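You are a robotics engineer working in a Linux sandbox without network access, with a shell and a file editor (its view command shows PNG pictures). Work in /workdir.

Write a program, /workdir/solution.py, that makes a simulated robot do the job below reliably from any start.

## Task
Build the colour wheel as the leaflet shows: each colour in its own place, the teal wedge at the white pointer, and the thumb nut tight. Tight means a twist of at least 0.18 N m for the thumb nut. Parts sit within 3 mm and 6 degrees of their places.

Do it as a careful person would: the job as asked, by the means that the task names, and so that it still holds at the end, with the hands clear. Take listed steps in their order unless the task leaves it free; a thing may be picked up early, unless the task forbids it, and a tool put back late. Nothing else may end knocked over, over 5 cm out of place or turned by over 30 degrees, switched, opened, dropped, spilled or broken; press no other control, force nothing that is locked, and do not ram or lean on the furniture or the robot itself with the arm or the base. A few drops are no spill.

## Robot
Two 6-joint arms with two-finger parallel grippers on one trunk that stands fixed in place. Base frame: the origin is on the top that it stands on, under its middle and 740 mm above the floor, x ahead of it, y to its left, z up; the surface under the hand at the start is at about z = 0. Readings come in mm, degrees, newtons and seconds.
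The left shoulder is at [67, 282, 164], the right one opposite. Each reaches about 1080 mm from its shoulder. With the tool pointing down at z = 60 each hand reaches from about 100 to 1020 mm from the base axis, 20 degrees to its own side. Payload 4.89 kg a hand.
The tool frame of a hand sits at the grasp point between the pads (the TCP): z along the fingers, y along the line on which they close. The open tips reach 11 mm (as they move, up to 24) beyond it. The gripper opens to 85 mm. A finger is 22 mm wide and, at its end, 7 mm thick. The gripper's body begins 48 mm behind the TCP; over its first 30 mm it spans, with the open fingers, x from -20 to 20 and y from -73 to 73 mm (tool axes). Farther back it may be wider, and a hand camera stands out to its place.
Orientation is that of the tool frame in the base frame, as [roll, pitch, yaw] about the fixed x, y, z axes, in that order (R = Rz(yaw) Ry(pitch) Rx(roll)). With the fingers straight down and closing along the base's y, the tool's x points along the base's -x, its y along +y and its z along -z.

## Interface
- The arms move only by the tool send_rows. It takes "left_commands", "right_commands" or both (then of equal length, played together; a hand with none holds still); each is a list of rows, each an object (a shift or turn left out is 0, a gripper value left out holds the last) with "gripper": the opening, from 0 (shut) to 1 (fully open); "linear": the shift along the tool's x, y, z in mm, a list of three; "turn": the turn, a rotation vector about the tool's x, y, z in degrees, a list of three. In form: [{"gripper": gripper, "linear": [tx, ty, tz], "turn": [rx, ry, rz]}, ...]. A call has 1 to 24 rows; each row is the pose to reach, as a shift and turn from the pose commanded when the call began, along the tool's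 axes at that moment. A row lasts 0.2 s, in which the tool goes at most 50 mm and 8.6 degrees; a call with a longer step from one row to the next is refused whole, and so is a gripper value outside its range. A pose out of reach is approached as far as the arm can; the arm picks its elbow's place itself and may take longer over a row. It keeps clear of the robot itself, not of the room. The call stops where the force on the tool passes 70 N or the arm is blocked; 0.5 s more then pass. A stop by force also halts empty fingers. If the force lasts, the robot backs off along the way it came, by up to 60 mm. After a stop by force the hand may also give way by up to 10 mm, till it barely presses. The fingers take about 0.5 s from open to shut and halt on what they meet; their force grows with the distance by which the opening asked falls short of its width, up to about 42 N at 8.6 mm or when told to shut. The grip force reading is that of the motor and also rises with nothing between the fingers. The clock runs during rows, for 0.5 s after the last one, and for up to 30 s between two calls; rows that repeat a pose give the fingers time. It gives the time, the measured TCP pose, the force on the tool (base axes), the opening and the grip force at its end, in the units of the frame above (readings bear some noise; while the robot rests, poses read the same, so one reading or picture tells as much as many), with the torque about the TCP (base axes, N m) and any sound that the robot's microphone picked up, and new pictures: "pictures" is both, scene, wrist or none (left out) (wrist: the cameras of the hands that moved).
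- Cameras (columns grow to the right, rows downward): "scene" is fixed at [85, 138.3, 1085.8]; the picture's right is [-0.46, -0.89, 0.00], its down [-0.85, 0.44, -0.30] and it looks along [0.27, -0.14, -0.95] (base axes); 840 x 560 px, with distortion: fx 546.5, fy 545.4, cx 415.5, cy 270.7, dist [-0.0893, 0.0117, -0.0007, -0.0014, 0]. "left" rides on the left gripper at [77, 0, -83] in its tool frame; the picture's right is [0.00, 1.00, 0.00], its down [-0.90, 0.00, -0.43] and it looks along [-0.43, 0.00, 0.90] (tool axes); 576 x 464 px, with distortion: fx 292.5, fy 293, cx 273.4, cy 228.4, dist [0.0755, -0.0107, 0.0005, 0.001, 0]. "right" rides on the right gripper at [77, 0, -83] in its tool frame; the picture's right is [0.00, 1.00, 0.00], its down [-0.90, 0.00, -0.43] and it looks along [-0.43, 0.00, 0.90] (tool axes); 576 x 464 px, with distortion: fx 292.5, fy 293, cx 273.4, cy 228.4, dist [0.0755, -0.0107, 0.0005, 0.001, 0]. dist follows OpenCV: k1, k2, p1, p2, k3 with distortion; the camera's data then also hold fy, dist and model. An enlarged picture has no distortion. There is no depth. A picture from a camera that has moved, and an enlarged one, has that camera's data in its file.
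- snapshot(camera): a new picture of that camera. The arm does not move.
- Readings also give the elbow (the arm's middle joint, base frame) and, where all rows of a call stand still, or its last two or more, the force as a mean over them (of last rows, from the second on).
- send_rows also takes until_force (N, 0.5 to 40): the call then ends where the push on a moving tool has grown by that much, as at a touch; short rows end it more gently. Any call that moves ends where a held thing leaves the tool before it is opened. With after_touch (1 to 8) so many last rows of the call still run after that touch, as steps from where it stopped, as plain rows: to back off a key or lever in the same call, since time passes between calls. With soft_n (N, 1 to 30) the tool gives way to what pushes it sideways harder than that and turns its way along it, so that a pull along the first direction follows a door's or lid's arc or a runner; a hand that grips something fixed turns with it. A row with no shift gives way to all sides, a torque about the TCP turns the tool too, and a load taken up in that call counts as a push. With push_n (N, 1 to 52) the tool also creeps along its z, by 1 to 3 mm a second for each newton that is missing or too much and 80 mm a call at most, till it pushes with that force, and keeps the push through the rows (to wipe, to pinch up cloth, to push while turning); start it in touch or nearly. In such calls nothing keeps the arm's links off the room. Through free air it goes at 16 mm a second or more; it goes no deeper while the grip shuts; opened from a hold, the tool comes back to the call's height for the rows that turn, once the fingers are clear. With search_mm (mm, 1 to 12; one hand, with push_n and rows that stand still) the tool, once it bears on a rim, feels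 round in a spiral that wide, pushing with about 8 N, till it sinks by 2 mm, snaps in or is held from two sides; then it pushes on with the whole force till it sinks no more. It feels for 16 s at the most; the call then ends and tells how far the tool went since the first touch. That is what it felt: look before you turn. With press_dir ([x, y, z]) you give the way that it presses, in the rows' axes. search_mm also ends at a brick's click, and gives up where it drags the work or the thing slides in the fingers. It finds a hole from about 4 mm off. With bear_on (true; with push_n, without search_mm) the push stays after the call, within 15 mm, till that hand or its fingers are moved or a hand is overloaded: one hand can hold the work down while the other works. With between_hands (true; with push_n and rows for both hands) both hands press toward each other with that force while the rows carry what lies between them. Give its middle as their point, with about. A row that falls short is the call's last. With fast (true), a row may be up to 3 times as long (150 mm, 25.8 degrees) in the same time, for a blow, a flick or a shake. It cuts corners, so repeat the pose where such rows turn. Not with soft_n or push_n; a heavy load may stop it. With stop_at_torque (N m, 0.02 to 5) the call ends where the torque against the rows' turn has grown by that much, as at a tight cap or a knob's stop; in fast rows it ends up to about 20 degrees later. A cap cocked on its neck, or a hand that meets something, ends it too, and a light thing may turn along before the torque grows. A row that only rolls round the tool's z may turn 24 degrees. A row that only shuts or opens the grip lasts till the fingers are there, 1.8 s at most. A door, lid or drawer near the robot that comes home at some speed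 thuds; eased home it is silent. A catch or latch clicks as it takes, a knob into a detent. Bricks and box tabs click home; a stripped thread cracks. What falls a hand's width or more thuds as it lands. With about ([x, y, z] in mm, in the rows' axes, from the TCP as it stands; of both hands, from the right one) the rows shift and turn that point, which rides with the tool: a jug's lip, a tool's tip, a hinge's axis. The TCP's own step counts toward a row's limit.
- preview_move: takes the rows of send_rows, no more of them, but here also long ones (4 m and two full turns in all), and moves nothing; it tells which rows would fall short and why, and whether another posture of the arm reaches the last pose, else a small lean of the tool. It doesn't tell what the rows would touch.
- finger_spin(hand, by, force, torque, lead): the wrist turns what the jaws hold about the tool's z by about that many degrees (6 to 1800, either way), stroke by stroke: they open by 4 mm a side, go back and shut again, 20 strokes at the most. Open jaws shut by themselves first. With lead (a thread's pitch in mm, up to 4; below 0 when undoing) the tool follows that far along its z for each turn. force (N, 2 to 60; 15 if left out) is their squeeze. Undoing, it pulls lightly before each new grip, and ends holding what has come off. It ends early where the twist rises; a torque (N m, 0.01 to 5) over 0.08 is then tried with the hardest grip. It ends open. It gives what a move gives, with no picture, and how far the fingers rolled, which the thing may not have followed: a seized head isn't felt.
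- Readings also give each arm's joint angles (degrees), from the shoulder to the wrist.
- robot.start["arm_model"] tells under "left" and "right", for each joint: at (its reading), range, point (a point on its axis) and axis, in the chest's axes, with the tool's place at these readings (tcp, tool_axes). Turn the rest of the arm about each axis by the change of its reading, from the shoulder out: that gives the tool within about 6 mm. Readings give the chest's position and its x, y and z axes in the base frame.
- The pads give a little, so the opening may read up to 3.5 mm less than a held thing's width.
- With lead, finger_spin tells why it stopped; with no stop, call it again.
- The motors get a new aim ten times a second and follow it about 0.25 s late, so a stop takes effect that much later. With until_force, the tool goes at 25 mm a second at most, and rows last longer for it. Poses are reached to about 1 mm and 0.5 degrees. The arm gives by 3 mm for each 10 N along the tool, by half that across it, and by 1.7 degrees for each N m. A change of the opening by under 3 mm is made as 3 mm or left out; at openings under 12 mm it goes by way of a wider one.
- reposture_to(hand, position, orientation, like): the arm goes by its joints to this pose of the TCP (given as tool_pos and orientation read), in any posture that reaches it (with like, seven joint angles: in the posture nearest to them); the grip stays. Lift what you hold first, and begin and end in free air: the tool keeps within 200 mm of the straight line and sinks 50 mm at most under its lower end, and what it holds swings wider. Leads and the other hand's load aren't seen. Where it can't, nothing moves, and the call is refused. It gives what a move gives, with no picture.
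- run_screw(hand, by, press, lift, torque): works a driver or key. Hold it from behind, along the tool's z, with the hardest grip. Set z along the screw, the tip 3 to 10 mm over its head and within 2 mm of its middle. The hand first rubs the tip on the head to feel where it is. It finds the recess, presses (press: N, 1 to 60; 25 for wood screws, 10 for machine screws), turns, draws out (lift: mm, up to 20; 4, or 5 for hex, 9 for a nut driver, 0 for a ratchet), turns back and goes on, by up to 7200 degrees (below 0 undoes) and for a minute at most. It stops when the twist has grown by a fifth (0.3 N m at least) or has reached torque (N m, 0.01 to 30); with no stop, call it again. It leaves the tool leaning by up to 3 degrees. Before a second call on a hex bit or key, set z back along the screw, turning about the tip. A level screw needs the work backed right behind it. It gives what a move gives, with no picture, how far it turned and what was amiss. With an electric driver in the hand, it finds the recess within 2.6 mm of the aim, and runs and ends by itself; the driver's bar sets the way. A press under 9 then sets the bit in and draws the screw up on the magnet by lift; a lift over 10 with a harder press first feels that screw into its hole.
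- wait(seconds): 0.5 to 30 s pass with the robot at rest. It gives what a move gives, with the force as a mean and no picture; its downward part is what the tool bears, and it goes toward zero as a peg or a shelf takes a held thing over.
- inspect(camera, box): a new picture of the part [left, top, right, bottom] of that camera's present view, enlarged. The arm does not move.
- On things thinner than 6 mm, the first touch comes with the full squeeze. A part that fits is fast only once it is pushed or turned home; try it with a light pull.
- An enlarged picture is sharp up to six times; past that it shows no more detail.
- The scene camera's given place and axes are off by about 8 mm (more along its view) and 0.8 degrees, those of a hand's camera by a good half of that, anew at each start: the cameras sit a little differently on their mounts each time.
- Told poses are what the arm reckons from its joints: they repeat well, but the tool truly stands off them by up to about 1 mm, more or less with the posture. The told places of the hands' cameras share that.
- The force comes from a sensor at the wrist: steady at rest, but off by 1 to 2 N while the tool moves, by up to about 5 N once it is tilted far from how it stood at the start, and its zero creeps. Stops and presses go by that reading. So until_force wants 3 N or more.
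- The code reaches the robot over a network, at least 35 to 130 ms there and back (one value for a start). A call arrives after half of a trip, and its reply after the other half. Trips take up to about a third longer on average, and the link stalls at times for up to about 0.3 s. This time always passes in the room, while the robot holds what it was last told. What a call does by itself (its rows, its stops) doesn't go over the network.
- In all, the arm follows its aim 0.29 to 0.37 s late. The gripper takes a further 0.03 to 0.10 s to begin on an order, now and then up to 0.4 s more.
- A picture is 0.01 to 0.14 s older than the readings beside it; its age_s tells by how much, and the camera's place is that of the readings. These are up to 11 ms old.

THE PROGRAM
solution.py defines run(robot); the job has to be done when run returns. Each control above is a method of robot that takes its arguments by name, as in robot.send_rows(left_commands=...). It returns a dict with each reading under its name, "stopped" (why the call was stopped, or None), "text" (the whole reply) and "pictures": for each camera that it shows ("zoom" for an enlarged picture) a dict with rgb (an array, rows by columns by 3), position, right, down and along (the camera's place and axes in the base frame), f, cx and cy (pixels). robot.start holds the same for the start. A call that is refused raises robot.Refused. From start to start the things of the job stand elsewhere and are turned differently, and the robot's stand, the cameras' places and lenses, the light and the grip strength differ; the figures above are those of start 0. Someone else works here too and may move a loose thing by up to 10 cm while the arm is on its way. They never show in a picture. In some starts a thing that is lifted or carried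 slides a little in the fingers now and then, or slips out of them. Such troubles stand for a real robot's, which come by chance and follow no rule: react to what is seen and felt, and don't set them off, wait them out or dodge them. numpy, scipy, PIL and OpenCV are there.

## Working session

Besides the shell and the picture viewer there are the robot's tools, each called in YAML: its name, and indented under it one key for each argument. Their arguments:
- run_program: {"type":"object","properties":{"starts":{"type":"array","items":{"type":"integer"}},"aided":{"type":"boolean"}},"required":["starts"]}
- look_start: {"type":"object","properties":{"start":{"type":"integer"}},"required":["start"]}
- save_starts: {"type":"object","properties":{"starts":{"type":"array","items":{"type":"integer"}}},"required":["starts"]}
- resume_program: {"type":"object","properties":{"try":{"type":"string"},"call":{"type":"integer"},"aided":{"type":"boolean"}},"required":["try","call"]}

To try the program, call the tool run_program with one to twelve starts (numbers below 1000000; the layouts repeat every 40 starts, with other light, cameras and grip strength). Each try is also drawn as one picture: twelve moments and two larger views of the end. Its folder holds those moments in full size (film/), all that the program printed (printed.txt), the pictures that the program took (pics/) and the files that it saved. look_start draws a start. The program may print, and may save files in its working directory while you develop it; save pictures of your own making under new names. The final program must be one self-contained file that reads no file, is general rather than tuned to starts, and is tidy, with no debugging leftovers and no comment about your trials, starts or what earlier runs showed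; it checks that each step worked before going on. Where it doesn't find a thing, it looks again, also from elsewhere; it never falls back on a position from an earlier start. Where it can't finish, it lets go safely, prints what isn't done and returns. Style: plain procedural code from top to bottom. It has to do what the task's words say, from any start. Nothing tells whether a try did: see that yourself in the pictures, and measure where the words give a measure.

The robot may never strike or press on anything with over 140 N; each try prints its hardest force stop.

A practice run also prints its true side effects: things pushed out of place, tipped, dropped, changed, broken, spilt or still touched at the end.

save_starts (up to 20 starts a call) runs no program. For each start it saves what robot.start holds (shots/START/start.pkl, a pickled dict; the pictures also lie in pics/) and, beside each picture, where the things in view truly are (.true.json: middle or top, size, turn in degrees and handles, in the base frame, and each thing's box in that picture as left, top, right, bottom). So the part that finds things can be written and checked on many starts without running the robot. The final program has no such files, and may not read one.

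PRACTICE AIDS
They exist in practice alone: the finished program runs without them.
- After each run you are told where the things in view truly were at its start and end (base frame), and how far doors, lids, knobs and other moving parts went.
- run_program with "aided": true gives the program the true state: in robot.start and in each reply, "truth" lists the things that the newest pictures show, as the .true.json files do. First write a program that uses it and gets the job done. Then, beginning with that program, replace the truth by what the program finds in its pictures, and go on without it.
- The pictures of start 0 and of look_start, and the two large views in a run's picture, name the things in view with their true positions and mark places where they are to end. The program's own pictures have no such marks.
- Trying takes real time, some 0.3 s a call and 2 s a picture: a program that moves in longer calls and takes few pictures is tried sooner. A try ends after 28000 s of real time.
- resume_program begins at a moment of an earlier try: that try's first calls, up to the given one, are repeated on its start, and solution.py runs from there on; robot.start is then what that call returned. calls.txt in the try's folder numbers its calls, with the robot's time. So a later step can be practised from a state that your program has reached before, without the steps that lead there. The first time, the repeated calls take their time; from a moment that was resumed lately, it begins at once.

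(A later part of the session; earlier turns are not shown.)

View /workdir/runs/004_start0/pics/001_zoom.png

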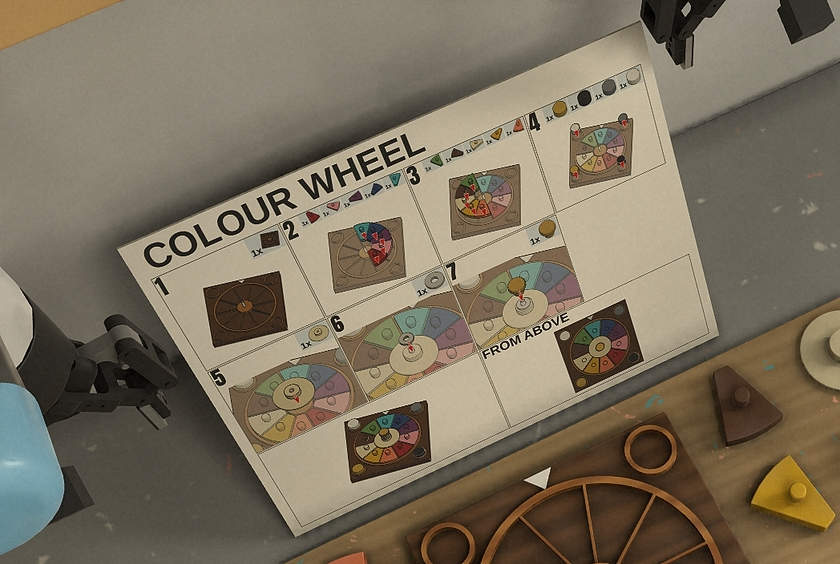

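View /workdir/runs/004_start0/pics/002_zoom.png

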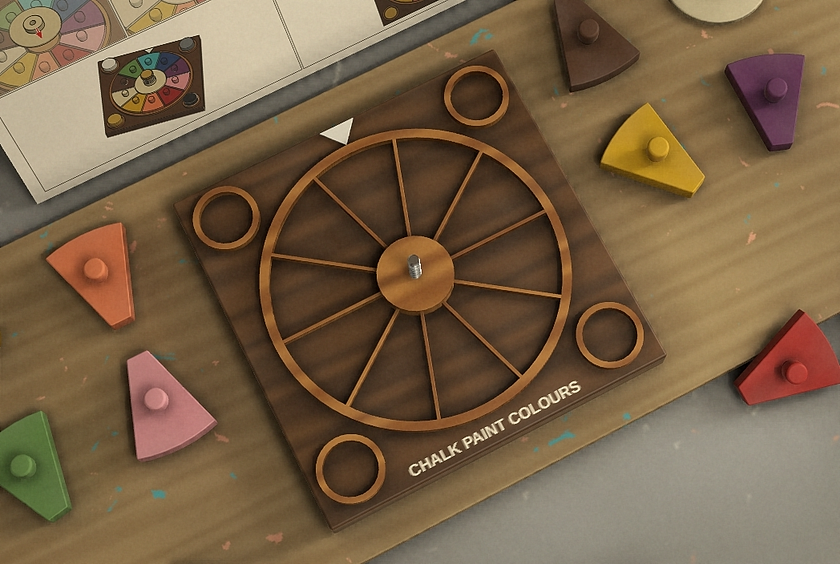

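View /workdir/runs/004_start0/pics/003_zoom.png

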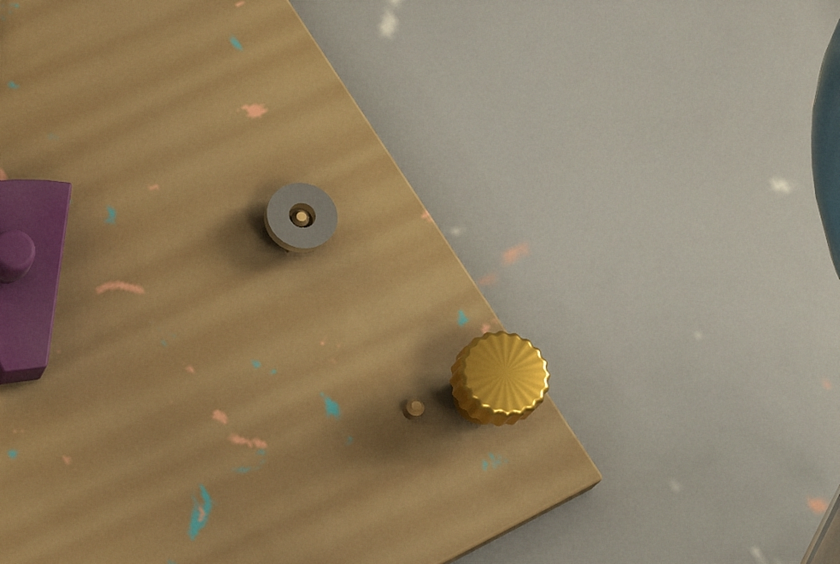

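View /workdir/runs/004_start0/pics/004_zoom.png

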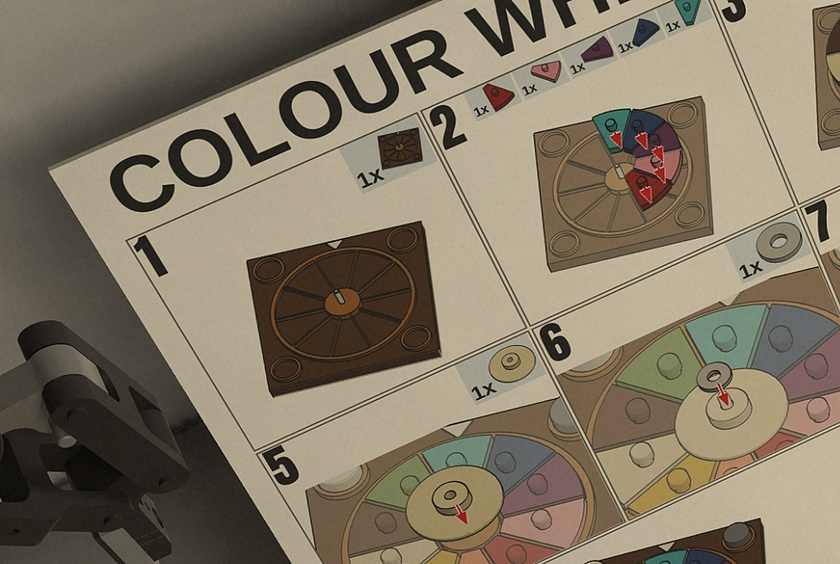

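View /workdir/runs/004_start0/pics/005_zoom.png

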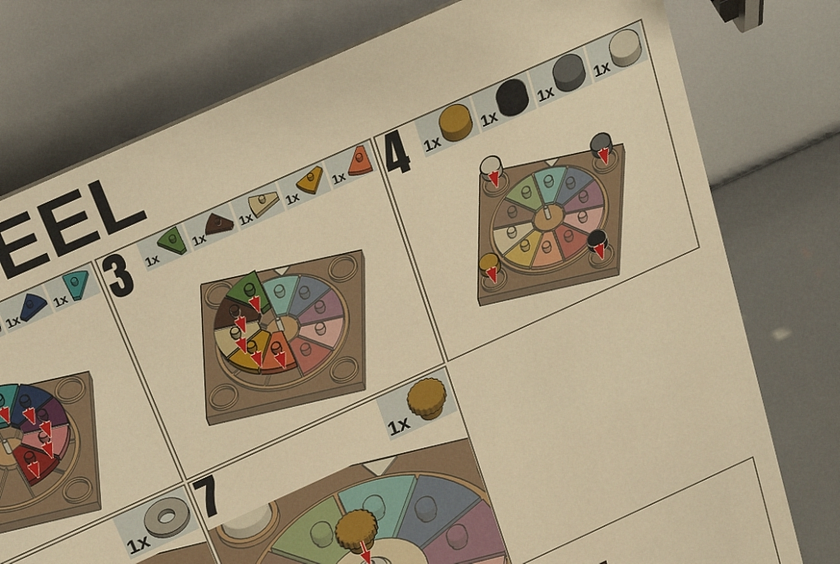

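View /workdir/runs/004_start0/pics/006_zoom.png

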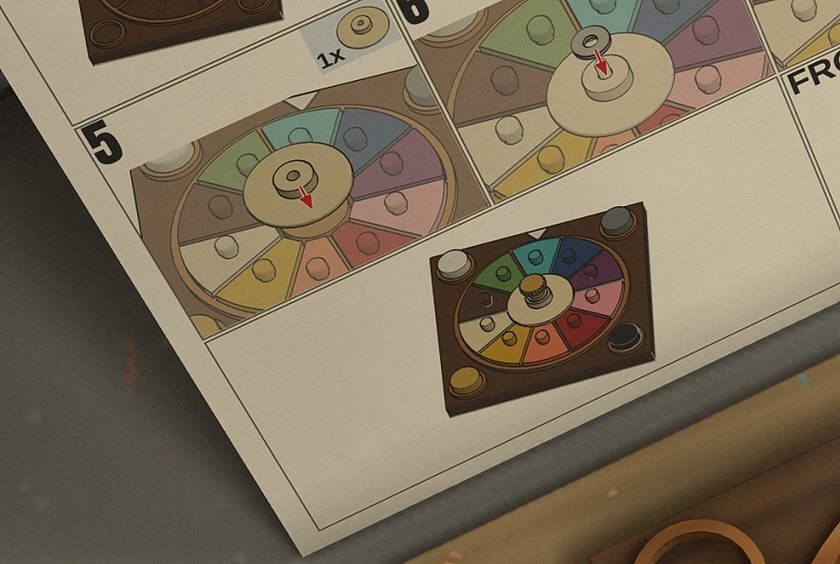

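View /workdir/runs/004_start0/pics/007_zoom.png

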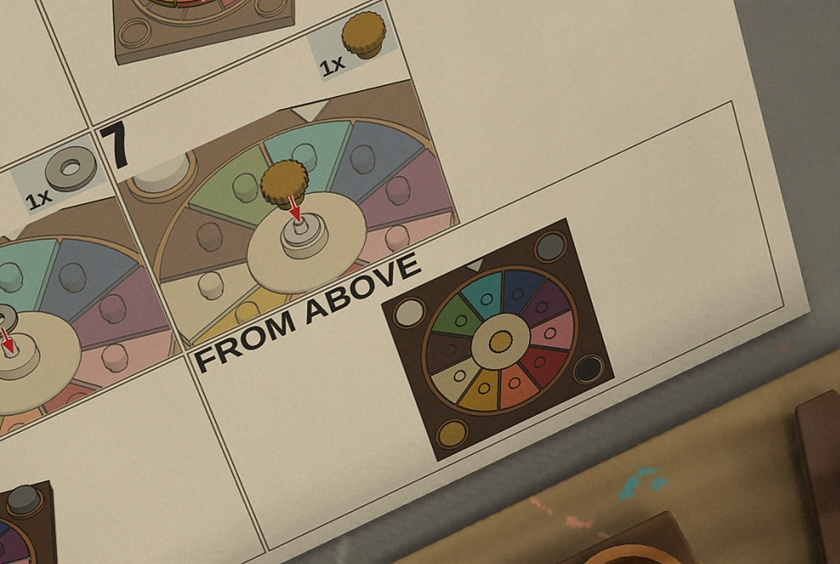

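View /workdir/runs/004_start0/film.png

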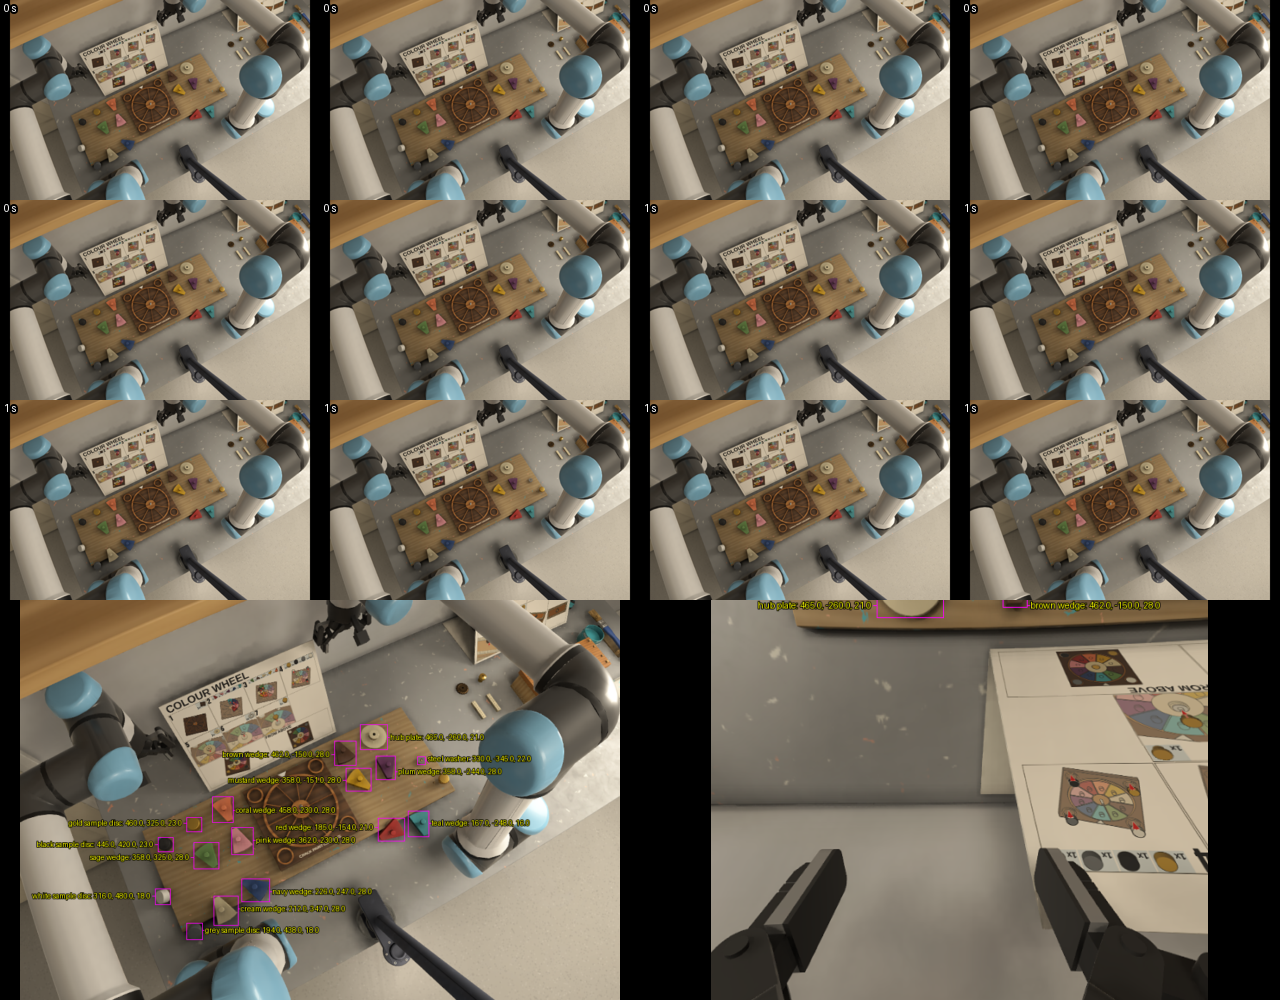

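```bash
cd /workdir; mkdir -p dev; cat > dev/lib0.py <<'E'
import numpy as np, cv2, pickle, json
def proj(p,P):
    P=np.asarray(P,float); d=P-np.asarray(p['position'])
    x=d@np.asarray(p['right']); y=d@np.asarray(p['down']); z=d@np.asarray(p['along'])
    x=x/z;y=y/z
    if 'dist' in p:
        k1,k2,p1,p2,k3=p['dist']; r2=x*x+y*y
        g=1+k1*r2+k2*r2*r2+k3*r2**3
        x,y=x*g+2*p1*x*y+p2*(r2+2*x*x), y*g+p1*(r2+2*y*y)+2*p2*x*y
    return np.stack([p['f']*x+p['cx'],p.get('fy',p['f'])*y+p['cy']],-1)
def ortho(p,x0,x1,y0,y1,z,res):
    xs=np.arange(x1,x0,-res); ys=np.arange(y1,y0,-res)
    X,Y=np.meshgrid(xs,ys,indexing='ij')
    uv=proj(p,np.stack([X,Y,np.full_like(X,z,dtype=float)],-1)).astype(np.float32)
    return cv2.remap(p['rgb'],uv[...,0],uv[...,1],cv2.INTER_CUBIC)
def load(s): return pickle.load(open(f'/workdir/shots/{s}/start.pkl','rb'))
def save(n,im): cv2.imwrite(n,im[...,::-1])
E
cd dev; python3 -c "
from lib0 import *
for g in range(4):
    ims=[]
    for s in range(g*10,g*10+10):
        st=load(s); p=st['pictures']['scene']
        hy={10:200,13:350,18:200,27:100,35:200}.get(s,0)
        im=ortho(p,40,660,-560+hy,600+hy,20,1.5)
        cv2.putText(im,str(s),(5,25),0,1,(255,0,0),2)
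        ims.append(im)
    M=np.vstack([np.hstack(ims[i:i+2]) for i in range(0,10,2)])
    save(f'm{g}.png',M); print(M.shape)
for s in range(40):
    st=load(s); p=st['pictures']['scene']
    print(s,p['position'],np.round(p['along'],2),p['f'],st['left_tool_pos'],st['right_tool_pos'],st['chest position'], st['left_orientation'])
"
```

```text
(2070, 1548, 3)
(2070, 1548, 3)
(2070, 1548, 3)
(2070, 1548, 3)
0 [  85.   138.3 1085.8] [ 0.27 -0.14 -0.95] 546.5 [523.8, 308.2, 323.7] [635.9, -224.7, 282.5] [-0.0, -0.2, 164.3] [-180.0, 0.0, -180.0]
1 [  85.   121.1 1087.1] [ 0.26 -0.09 -0.96] 651.2 [512.4, 229.1, 296.9] [554.0, -220.9, 257.5] [-0.1, 0.1, 163.9] [180.0, 0.0, -180.0]
2 [  51.8  297.9 1067.3] [ 0.17 -0.29 -0.94] 640.9 [556.5, 261.8, 283.9] [544.5, -134.7, 263.9] [0.2, -0.0, 163.9] [-180.0, 0.1, 180.0]
3 [ -25.9 -788.8  644.8] [ 0.3   0.76 -0.58] 588.0 [585.6, 263.7, 267.7] [494.5, -265.8, 345.4] [0.1, 0.0, 164.2] [-180.0, 0.0, 180.0]
4 [  95.5  250.6 1092.8] [ 0.23 -0.15 -0.96] 612.0 [522.9, 353.0, 268.0] [545.5, -129.8, 276.9] [0.1, 0.1, 163.9] [-179.9, 0.0, -180.0]
5 [  84.  -188.9 1101.9] [ 0.25  0.24 -0.94] 521.6 [621.9, 383.6, 264.7] [531.3, -179.5, 351.1] [-0.1, 0.0, 164.1] [-179.9, -0.1, -180.0]
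6 [  -3.2  166.4 1063.4] [ 0.32 -0.22 -0.92] 582.1 [507.4, 239.1, 318.5] [563.1, -260.1, 319.3] [-0.0, 0.0, 164.0] [-180.0, 0.0, -180.0]
7 [  75.9   88.1 1107.9] [ 0.3  -0.07 -0.95] 651.4 [503.6, 321.2, 363.1] [597.5, -155.4, 324.5] [0.2, 0.0, 164.0] [179.9, 0.1, 180.0]
8 [  68.7 -163.5 1069.8] [ 0.26  0.23 -0.94] 567.0 [485.1, 281.5, 360.1] [536.4, -162.2, 328.5] [0.1, 0.1, 163.9] [180.0, 0.0, -180.0]
9 [  20.9  191.4 1078.6] [ 0.23 -0.24 -0.94] 574.5 [503.2, 248.6, 285.1] [529.5, -184.9, 332.1] [0.0, -0.0, 164.2] [-180.0, 0.0, -180.0]
10 [-141.   546.3 1512.5] [ 0.29 -0.18 -0.94] 712.5 [349.5, 900.9, 320.5] [387.1, 28.3, 349.3] [-0.1, 0.1, 164.0] [180.0, -0.1, 179.9]
11 [  99.6   -5.  1091.3] [ 0.14  0.06 -0.99] 482.4 [544.9, 275.5, 304.7] [521.9, -205.7, 350.4] [-0.1, 0.1, 164.0] [-180.0, 0.0, -179.9]
12 [  23.9 -799.3  531.1] [ 0.27  0.82 -0.5 ] 585.2 [505.2, 243.5, 327.4] [526.5, -193.6, 284.3] [0.1, -0.4, 164.1] [-180.0, 0.0, -180.0]
13 [-174.2  501.4 1459.8] [ 0.23 -0.08 -0.97] 712.5 [207.4, 921.8, 308.0] [382.9, 64.0, 302.3] [-0.0, 0.1, 163.9] [-180.0, 0.0, -180.0]
14 [  24.   143.7 1098.2] [ 0.28 -0.14 -0.95] 608.3 [497.0, 260.3, 293.6] [531.8, -178.8, 256.0] [-0.1, -0.1, 164.0] [-180.0, 0.0, 179.9]
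15 [  12.1  168.9 1109.3] [ 0.29 -0.2  -0.94] 652.8 [522.0, 206.4, 326.3] [529.0, -187.5, 331.8] [-0.1, -0.0, 163.8] [-180.0, 0.0, -180.0]
16 [-437.  -695.3 1532.9] [ 0.44  0.4  -0.8 ] 712.5 [602.2, 307.8, 352.6] [548.7, -117.9, 312.5] [-0.0, 0.0, 163.9] [-179.9, 0.0, 179.9]
17 [  38.5 -141.3 1083.7] [ 0.27  0.28 -0.92] 538.3 [648.1, 386.1, 289.1] [541.9, -145.3, 333.6] [0.0, -0.1, 164.0] [179.9, 0.0, -180.0]
18 [-95.9  21.5 834.6] [ 0.43  0.14 -0.89] 389.8 [350.6, 890.4, 337.1] [467.0, 84.1, 322.9] [-0.1, 0.1, 164.0] [-180.0, 0.0, 180.0]
19 [  89.6  -13.2 1097.4] [ 0.18  0.06 -0.98] 474.0 [570.1, 369.6, 326.3] [546.7, -127.7, 354.8] [-0.0, 0.1, 164.0] [180.0, 0.0, -180.0]
20 [  40.1   57.5 1100.7] [ 0.25  0.01 -0.97] 517.6 [485.9, 279.7, 361.1] [626.4, -173.9, 297.8] [0.1, -0.0, 164.0] [180.0, 0.0, -180.0]
21 [  52.9 -274.2 1076.8] [ 0.28  0.33 -0.9 ] 607.5 [575.8, 276.3, 294.4] [542.7, -141.2, 269.4] [-0.0, -0.1, 164.0] [-180.0, -0.1, 180.0]
22 [  77.3  276.2 1062.2] [ 0.14 -0.3  -0.94] 520.3 [519.5, 211.6, 319.8] [559.9, -264.1, 302.2] [-0.0, -0.0, 164.1] [180.0, 0.0, 180.0]
23 [  57.1  109.5 1097.5] [ 0.3  -0.15 -0.94] 622.0 [531.7, 176.6, 364.0] [574.1, -209.9, 338.3] [0.0, -0.1, 164.2] [179.9, 0.0, 179.8]
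24 [  59.8  292.1 1089.2] [ 0.17 -0.36 -0.92] 489.2 [518.9, 213.0, 314.9] [647.2, -396.3, 296.1] [0.1, 0.0, 164.0] [180.0, 0.0, 180.0]
25 [  97.  -157.  1092.8] [ 0.25  0.21 -0.94] 526.3 [610.0, 312.7, 319.0] [539.5, -156.7, 293.2] [-0.0, -0.1, 164.0] [180.0, 0.0, 179.9]
26 [ -25.6  -88.3 1025.7] [ 0.33  0.12 -0.94] 479.6 [645.2, 336.0, 263.4] [529.4, -186.8, 358.6] [0.0, 0.1, 164.0] [-180.0, 0.0, -179.9]
27 [  54.2  439.1 1133.6] [ 0.15 -0.26 -0.95] 524.4 [336.2, 746.3, 306.0] [558.8, -52.8, 324.6] [0.0, -0.1, 163.9] [179.9, -0.1, -180.0]
28 [  80.7  -70.2 1115. ] [ 0.26  0.13 -0.96] 668.6 [540.7, 287.7, 277.9] [543.7, -139.4, 287.3] [-0.1, -0.1, 164.1] [180.0, 0.0, -180.0]
29 [ 31.2 769.9 667.9] [ 0.3  -0.69 -0.66] 645.5 [634.8, 261.3, 294.4] [648.9, -306.7, 283.5] [-0.1, 0.1, 164.0] [-180.0, -0.1, -179.9]
30 [  70.4  -87.6 1160.1] [ 0.22  0.09 -0.97] 469.4 [666.6, 435.7, 260.0] [543.9, -137.8, 355.9] [0.1, 0.1, 164.1] [-180.0, 0.0, 180.0]
31 [-241.1 -904.4 1461.7] [ 0.34  0.54 -0.77] 712.5 [630.4, 424.1, 266.4] [542.0, -144.2, 268.9] [0.0, 0.2, 164.0] [180.0, 0.0, 180.0]
32 [  15.3 -171.5 1054.9] [ 0.37  0.26 -0.89] 573.7 [626.2, 303.3, 348.8] [526.7, -194.5, 356.2] [-0.3, 0.0, 164.1] [-180.0, 0.0, 180.0]
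33 [ -50.5  724.1 1225.8] [ 0.23 -0.48 -0.84] 712.5 [582.3, 313.6, 345.3] [605.8, -166.4, 265.5] [-0.0, -0.0, 163.9] [180.0, -0.1, 179.9]
34 [ 3.7400e+01 -3.0000e-01  1.1072e+03] [ 0.25 -0.01 -0.97] 599.6 [531.4, 178.3, 330.9] [531.3, -180.4, 356.0] [0.1, -0.1, 163.9] [-180.0, 0.0, 179.9]
35 [-175.9  426.  1413.3] [ 0.34 -0.12 -0.93] 712.5 [310.1, 782.3, 290.1] [474.3, 17.0, 266.1] [0.0, -0.1, 164.0] [-180.0, 0.1, -180.0]
36 [  88.3  -54.6 1095.5] [ 0.16  0.09 -0.98] 473.0 [559.9, 285.1, 291.2] [548.0, -119.6, 337.6] [-0.0, 0.1, 164.0] [-180.0, 0.0, 180.0]
37 [  94.8   26.9 1112.2] [ 0.16  0.02 -0.99] 532.3 [560.1, 338.3, 301.3] [539.5, -153.4, 280.5] [0.1, -0.1, 164.1] [-180.0, 0.0, 180.0]
38 [   8.6  144.9 1091.9] [ 0.33 -0.13 -0.93] 639.6 [496.6, 261.4, 354.7] [544.9, -133.3, 333.8] [0.0, -0.1, 164.0] [-180.0, -0.1, 180.0]
39 [  67.1  217.6 1095.4] [ 0.18 -0.2  -0.96] 572.7 [553.9, 279.8, 307.5] [547.3, -122.3, 305.7] [-0.1, 0.1, 164.0] [180.0, 0.1, -179.9]
```

View /workdir/dev/m0.png

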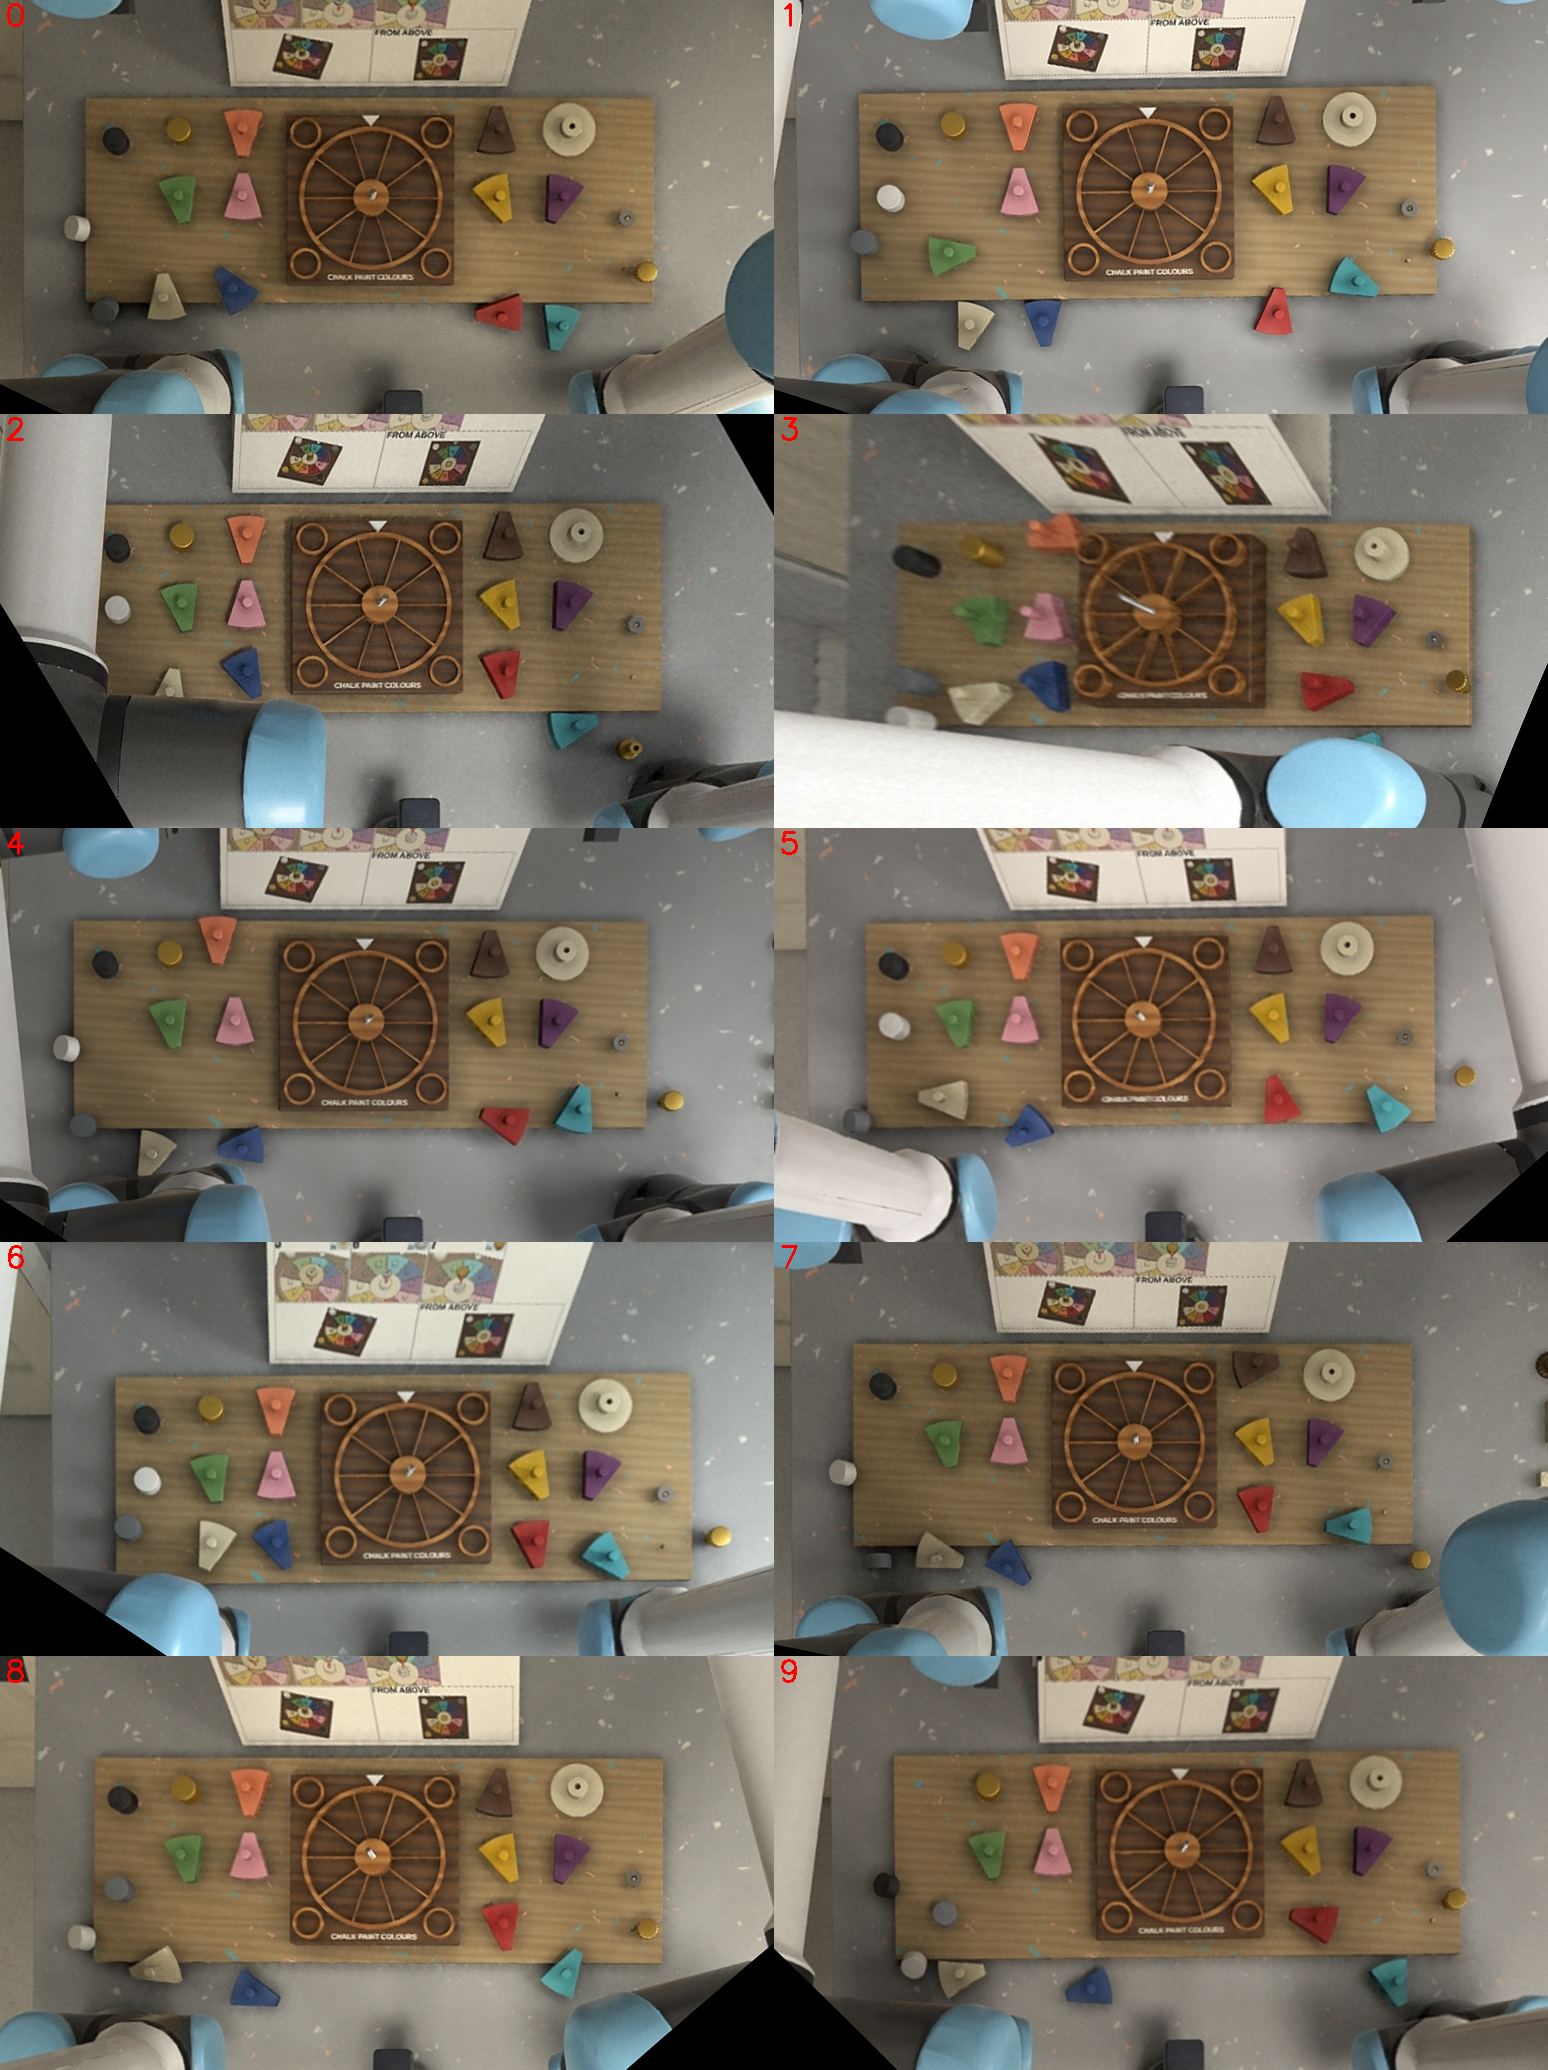

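View /workdir/dev/m1.png

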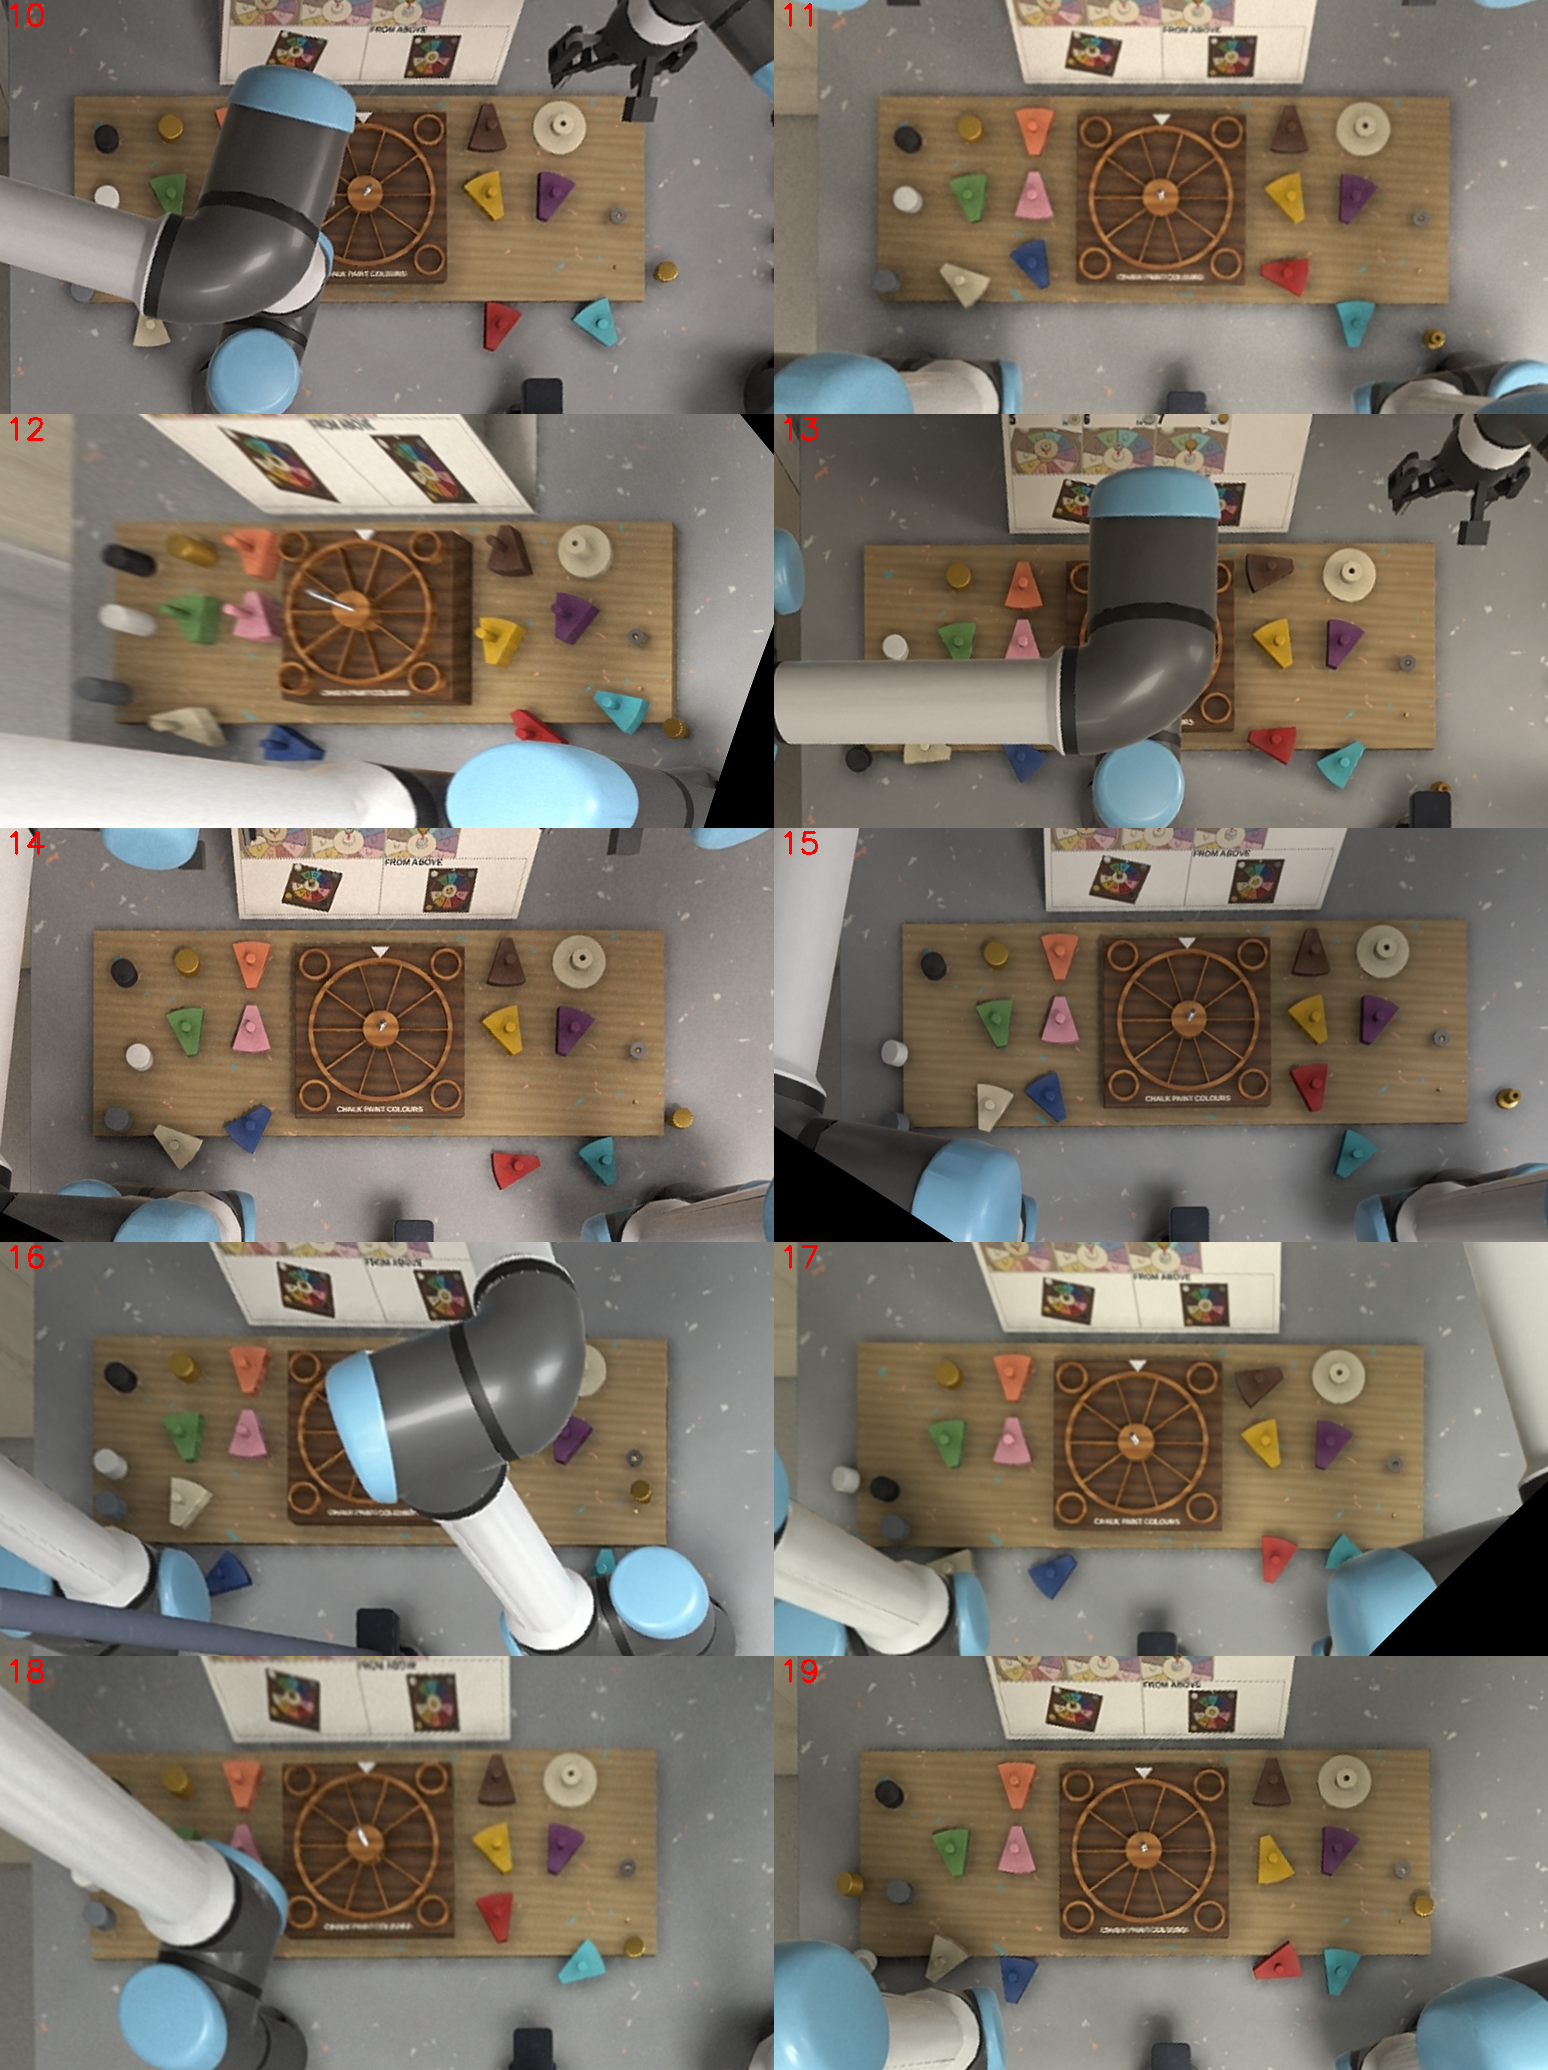

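```bash
cd /workdir/dev; python3 -c "
from lib0 import *
ims=[]
for s in range(20,40):
    st=load(s); p=st['pictures']['scene']
    hy={10:200,13:350,18:200,27:100,35:200}.get(s,0)
    im=ortho(p,60,560,-540+hy,560+hy,20,2.2)
    cv2.putText(im,str(s),(5,25),0,1,(255,0,0),2)
    ims.append(im)
ims.append(ims[0]*0)
M=np.vstack([np.hstack(ims[i:i+3]) for i in range(0,21,3)])
save('m2.png',M); print(M.shape)
"
```

```text
(1596, 1500, 3)
```

View /workdir/dev/m2.png

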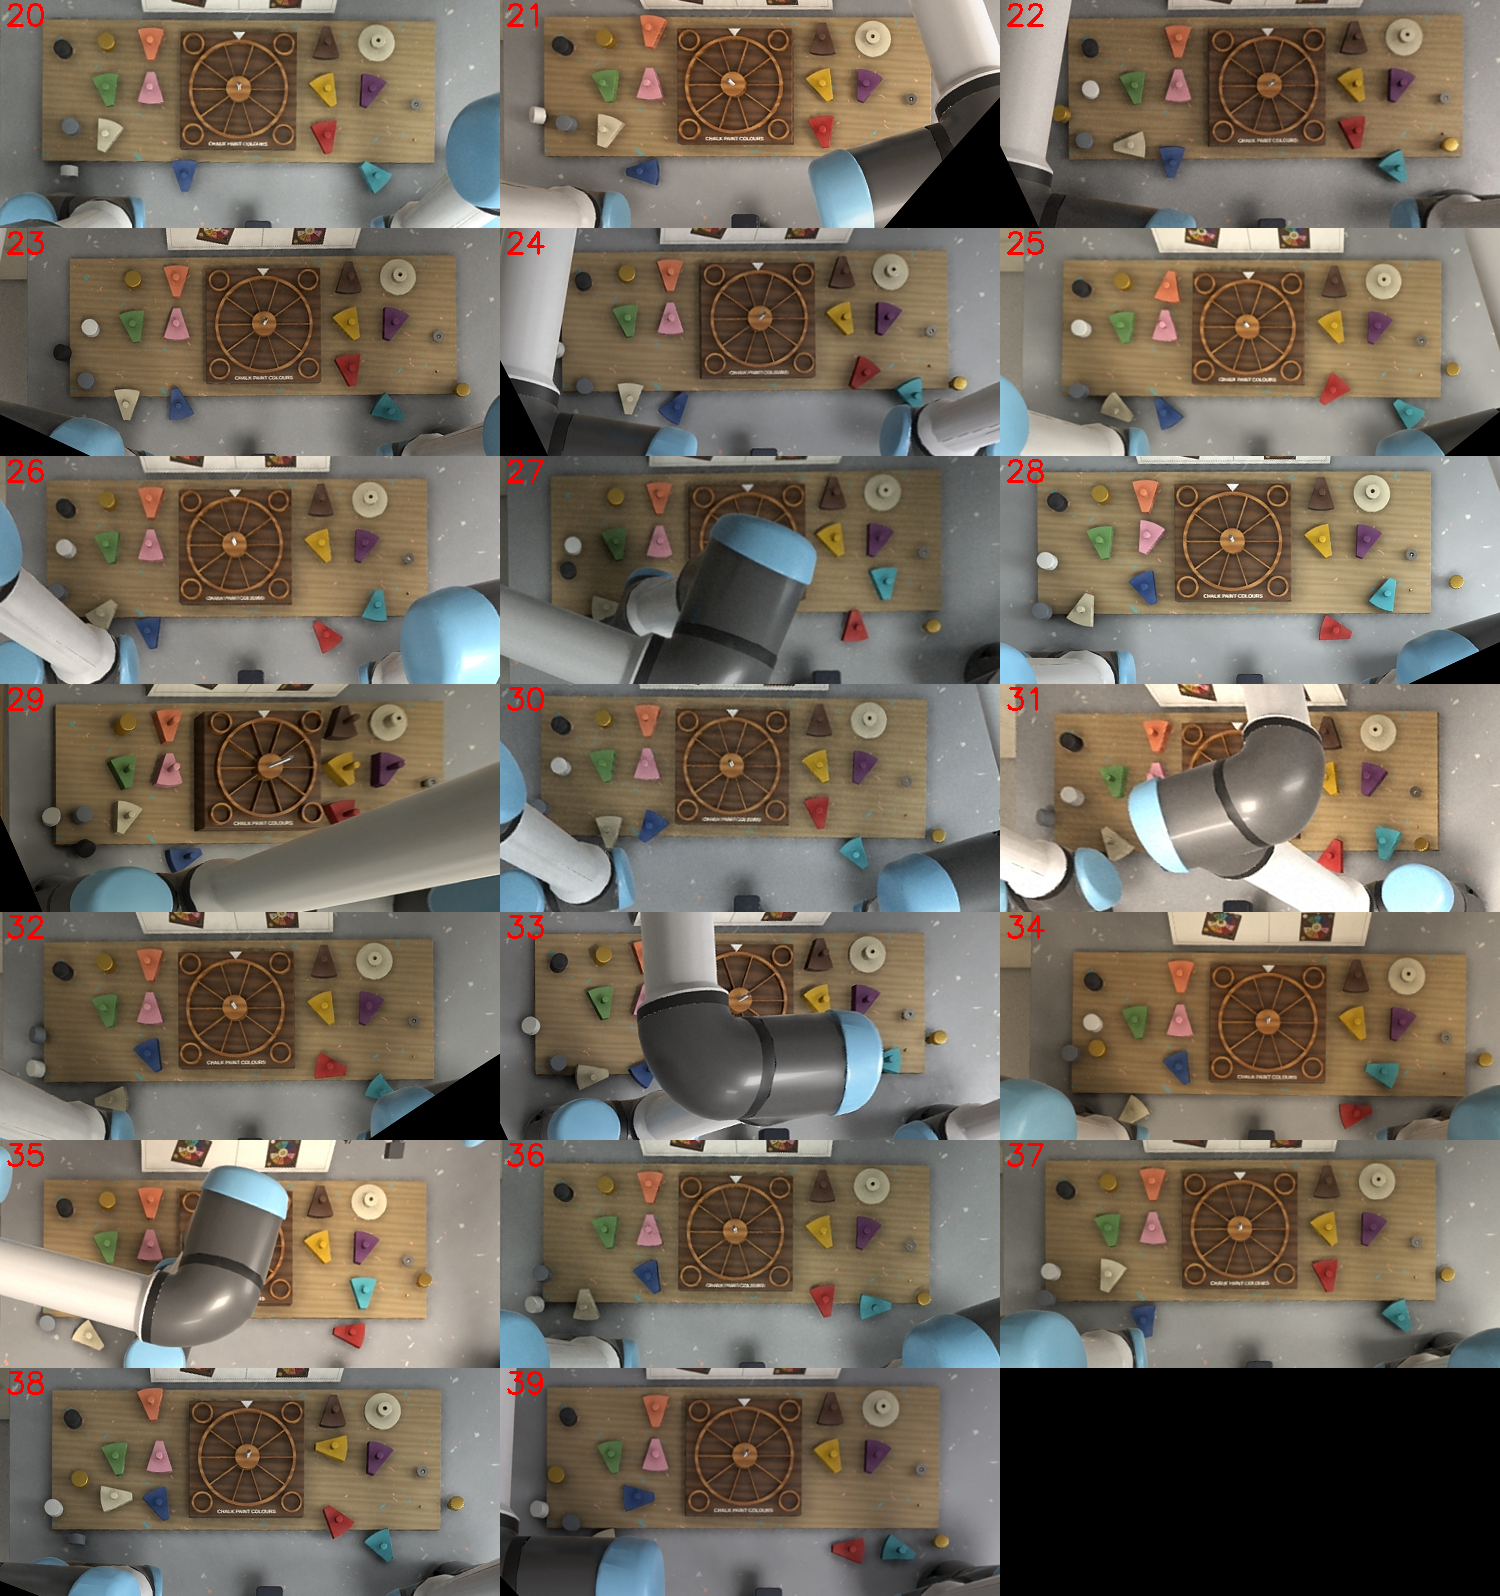

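```bash
cd /workdir; cat > dev/mo.py <<'E'
import numpy as np, time
from scipy.spatial.transform import Rotation as Rot
def pose(r,h):
    return np.array(r[h+'_tool_pos'],float), Rot.from_euler('xyz',r[h+'_orientation'],degrees=True).as_matrix()
def down(yaw=0,tilt=0):
    # yaw 0: camera toward the robot; tilt>0 turns the camera toward vertical
    return Rot.from_euler('z',yaw,degrees=True).as_matrix()@np.diag([-1.,1,-1])@Rot.from_euler('y',tilt,degrees=True).as_matrix()
class M:
    def __init__(s,robot): s.robot=robot; s.r=robot.start
    def go(s,h,p,R,grip=None,step=40,**kw):
        while True:
            p0,R0=pose(s.r,h)
            d=R0.T@(np.array(p,float)-p0); w=Rot.from_matrix(R0.T@R).as_rotvec(degrees=True)
            n=int(max(1,np.ceil(np.linalg.norm(d)/step),np.ceil(np.linalg.norm(w)/8)))
            rows=[dict(linear=list(d*k/n),turn=list(w*k/n)) for k in range(1,min(n,24)+1)]
            if grip is not None: rows[0]['gripper']=grip
            s.r=s.robot.send_rows(**{h+'_commands':rows},**kw)
            if n<=24 or s.r['stopped']: break
        p0,R0=pose(s.r,h)
        print(h,'to',np.round(p,1),'err',np.round(p0-p,2),np.round(Rot.from_matrix(R0.T@R).as_rotvec(degrees=True),2),s.r['stopped'],s.r[h+'_joint angles'],'t',s.r['t'])
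        return s.r
E
cat > solution.py <<'E'
import sys,os,time
sys.path.insert(0,'/workdir/dev')
from mo import *
def run(robot):
    print(os.getcwd(), os.cpu_count(), [a for a in dir(robot) if a[0]!='_'])
    m=M(robot); t=time.time()
    h='right'
    m.go('left',[400,450,320],down(0))
    m.go(h,[430,-200,300],down(0))
    for p,y,tl in [([360,40,220],0,0),([360,40,220],90,0),([360,40,220],-80,0),([400,40,200],0,22),([340,40,150],0,-25)]:
        r=m.go(h,p,down(y,tl),pictures='wrist')
        print(time.time()-t)
        robot.inspect(camera=h,box=[120,60,440,320]); print(time.time()-t)
    print(r['text'])
    robot.inspect(camera=h,box=[0,0,576,464])
    for p in ([358,-151,120],[465,-260,120],[330,-345,100],[250,-375,100]):
      for y in (0,90):
        r=m.go(h,p,down(y))
        robot.inspect(camera=h,box=[180,140,370,310])
    print(robot.preview_move(right_commands=[dict(linear=[100,0,0]),dict(linear=[200,0,50]),dict(linear=[0,900,50])]))
E
```

```text
(no output)
```

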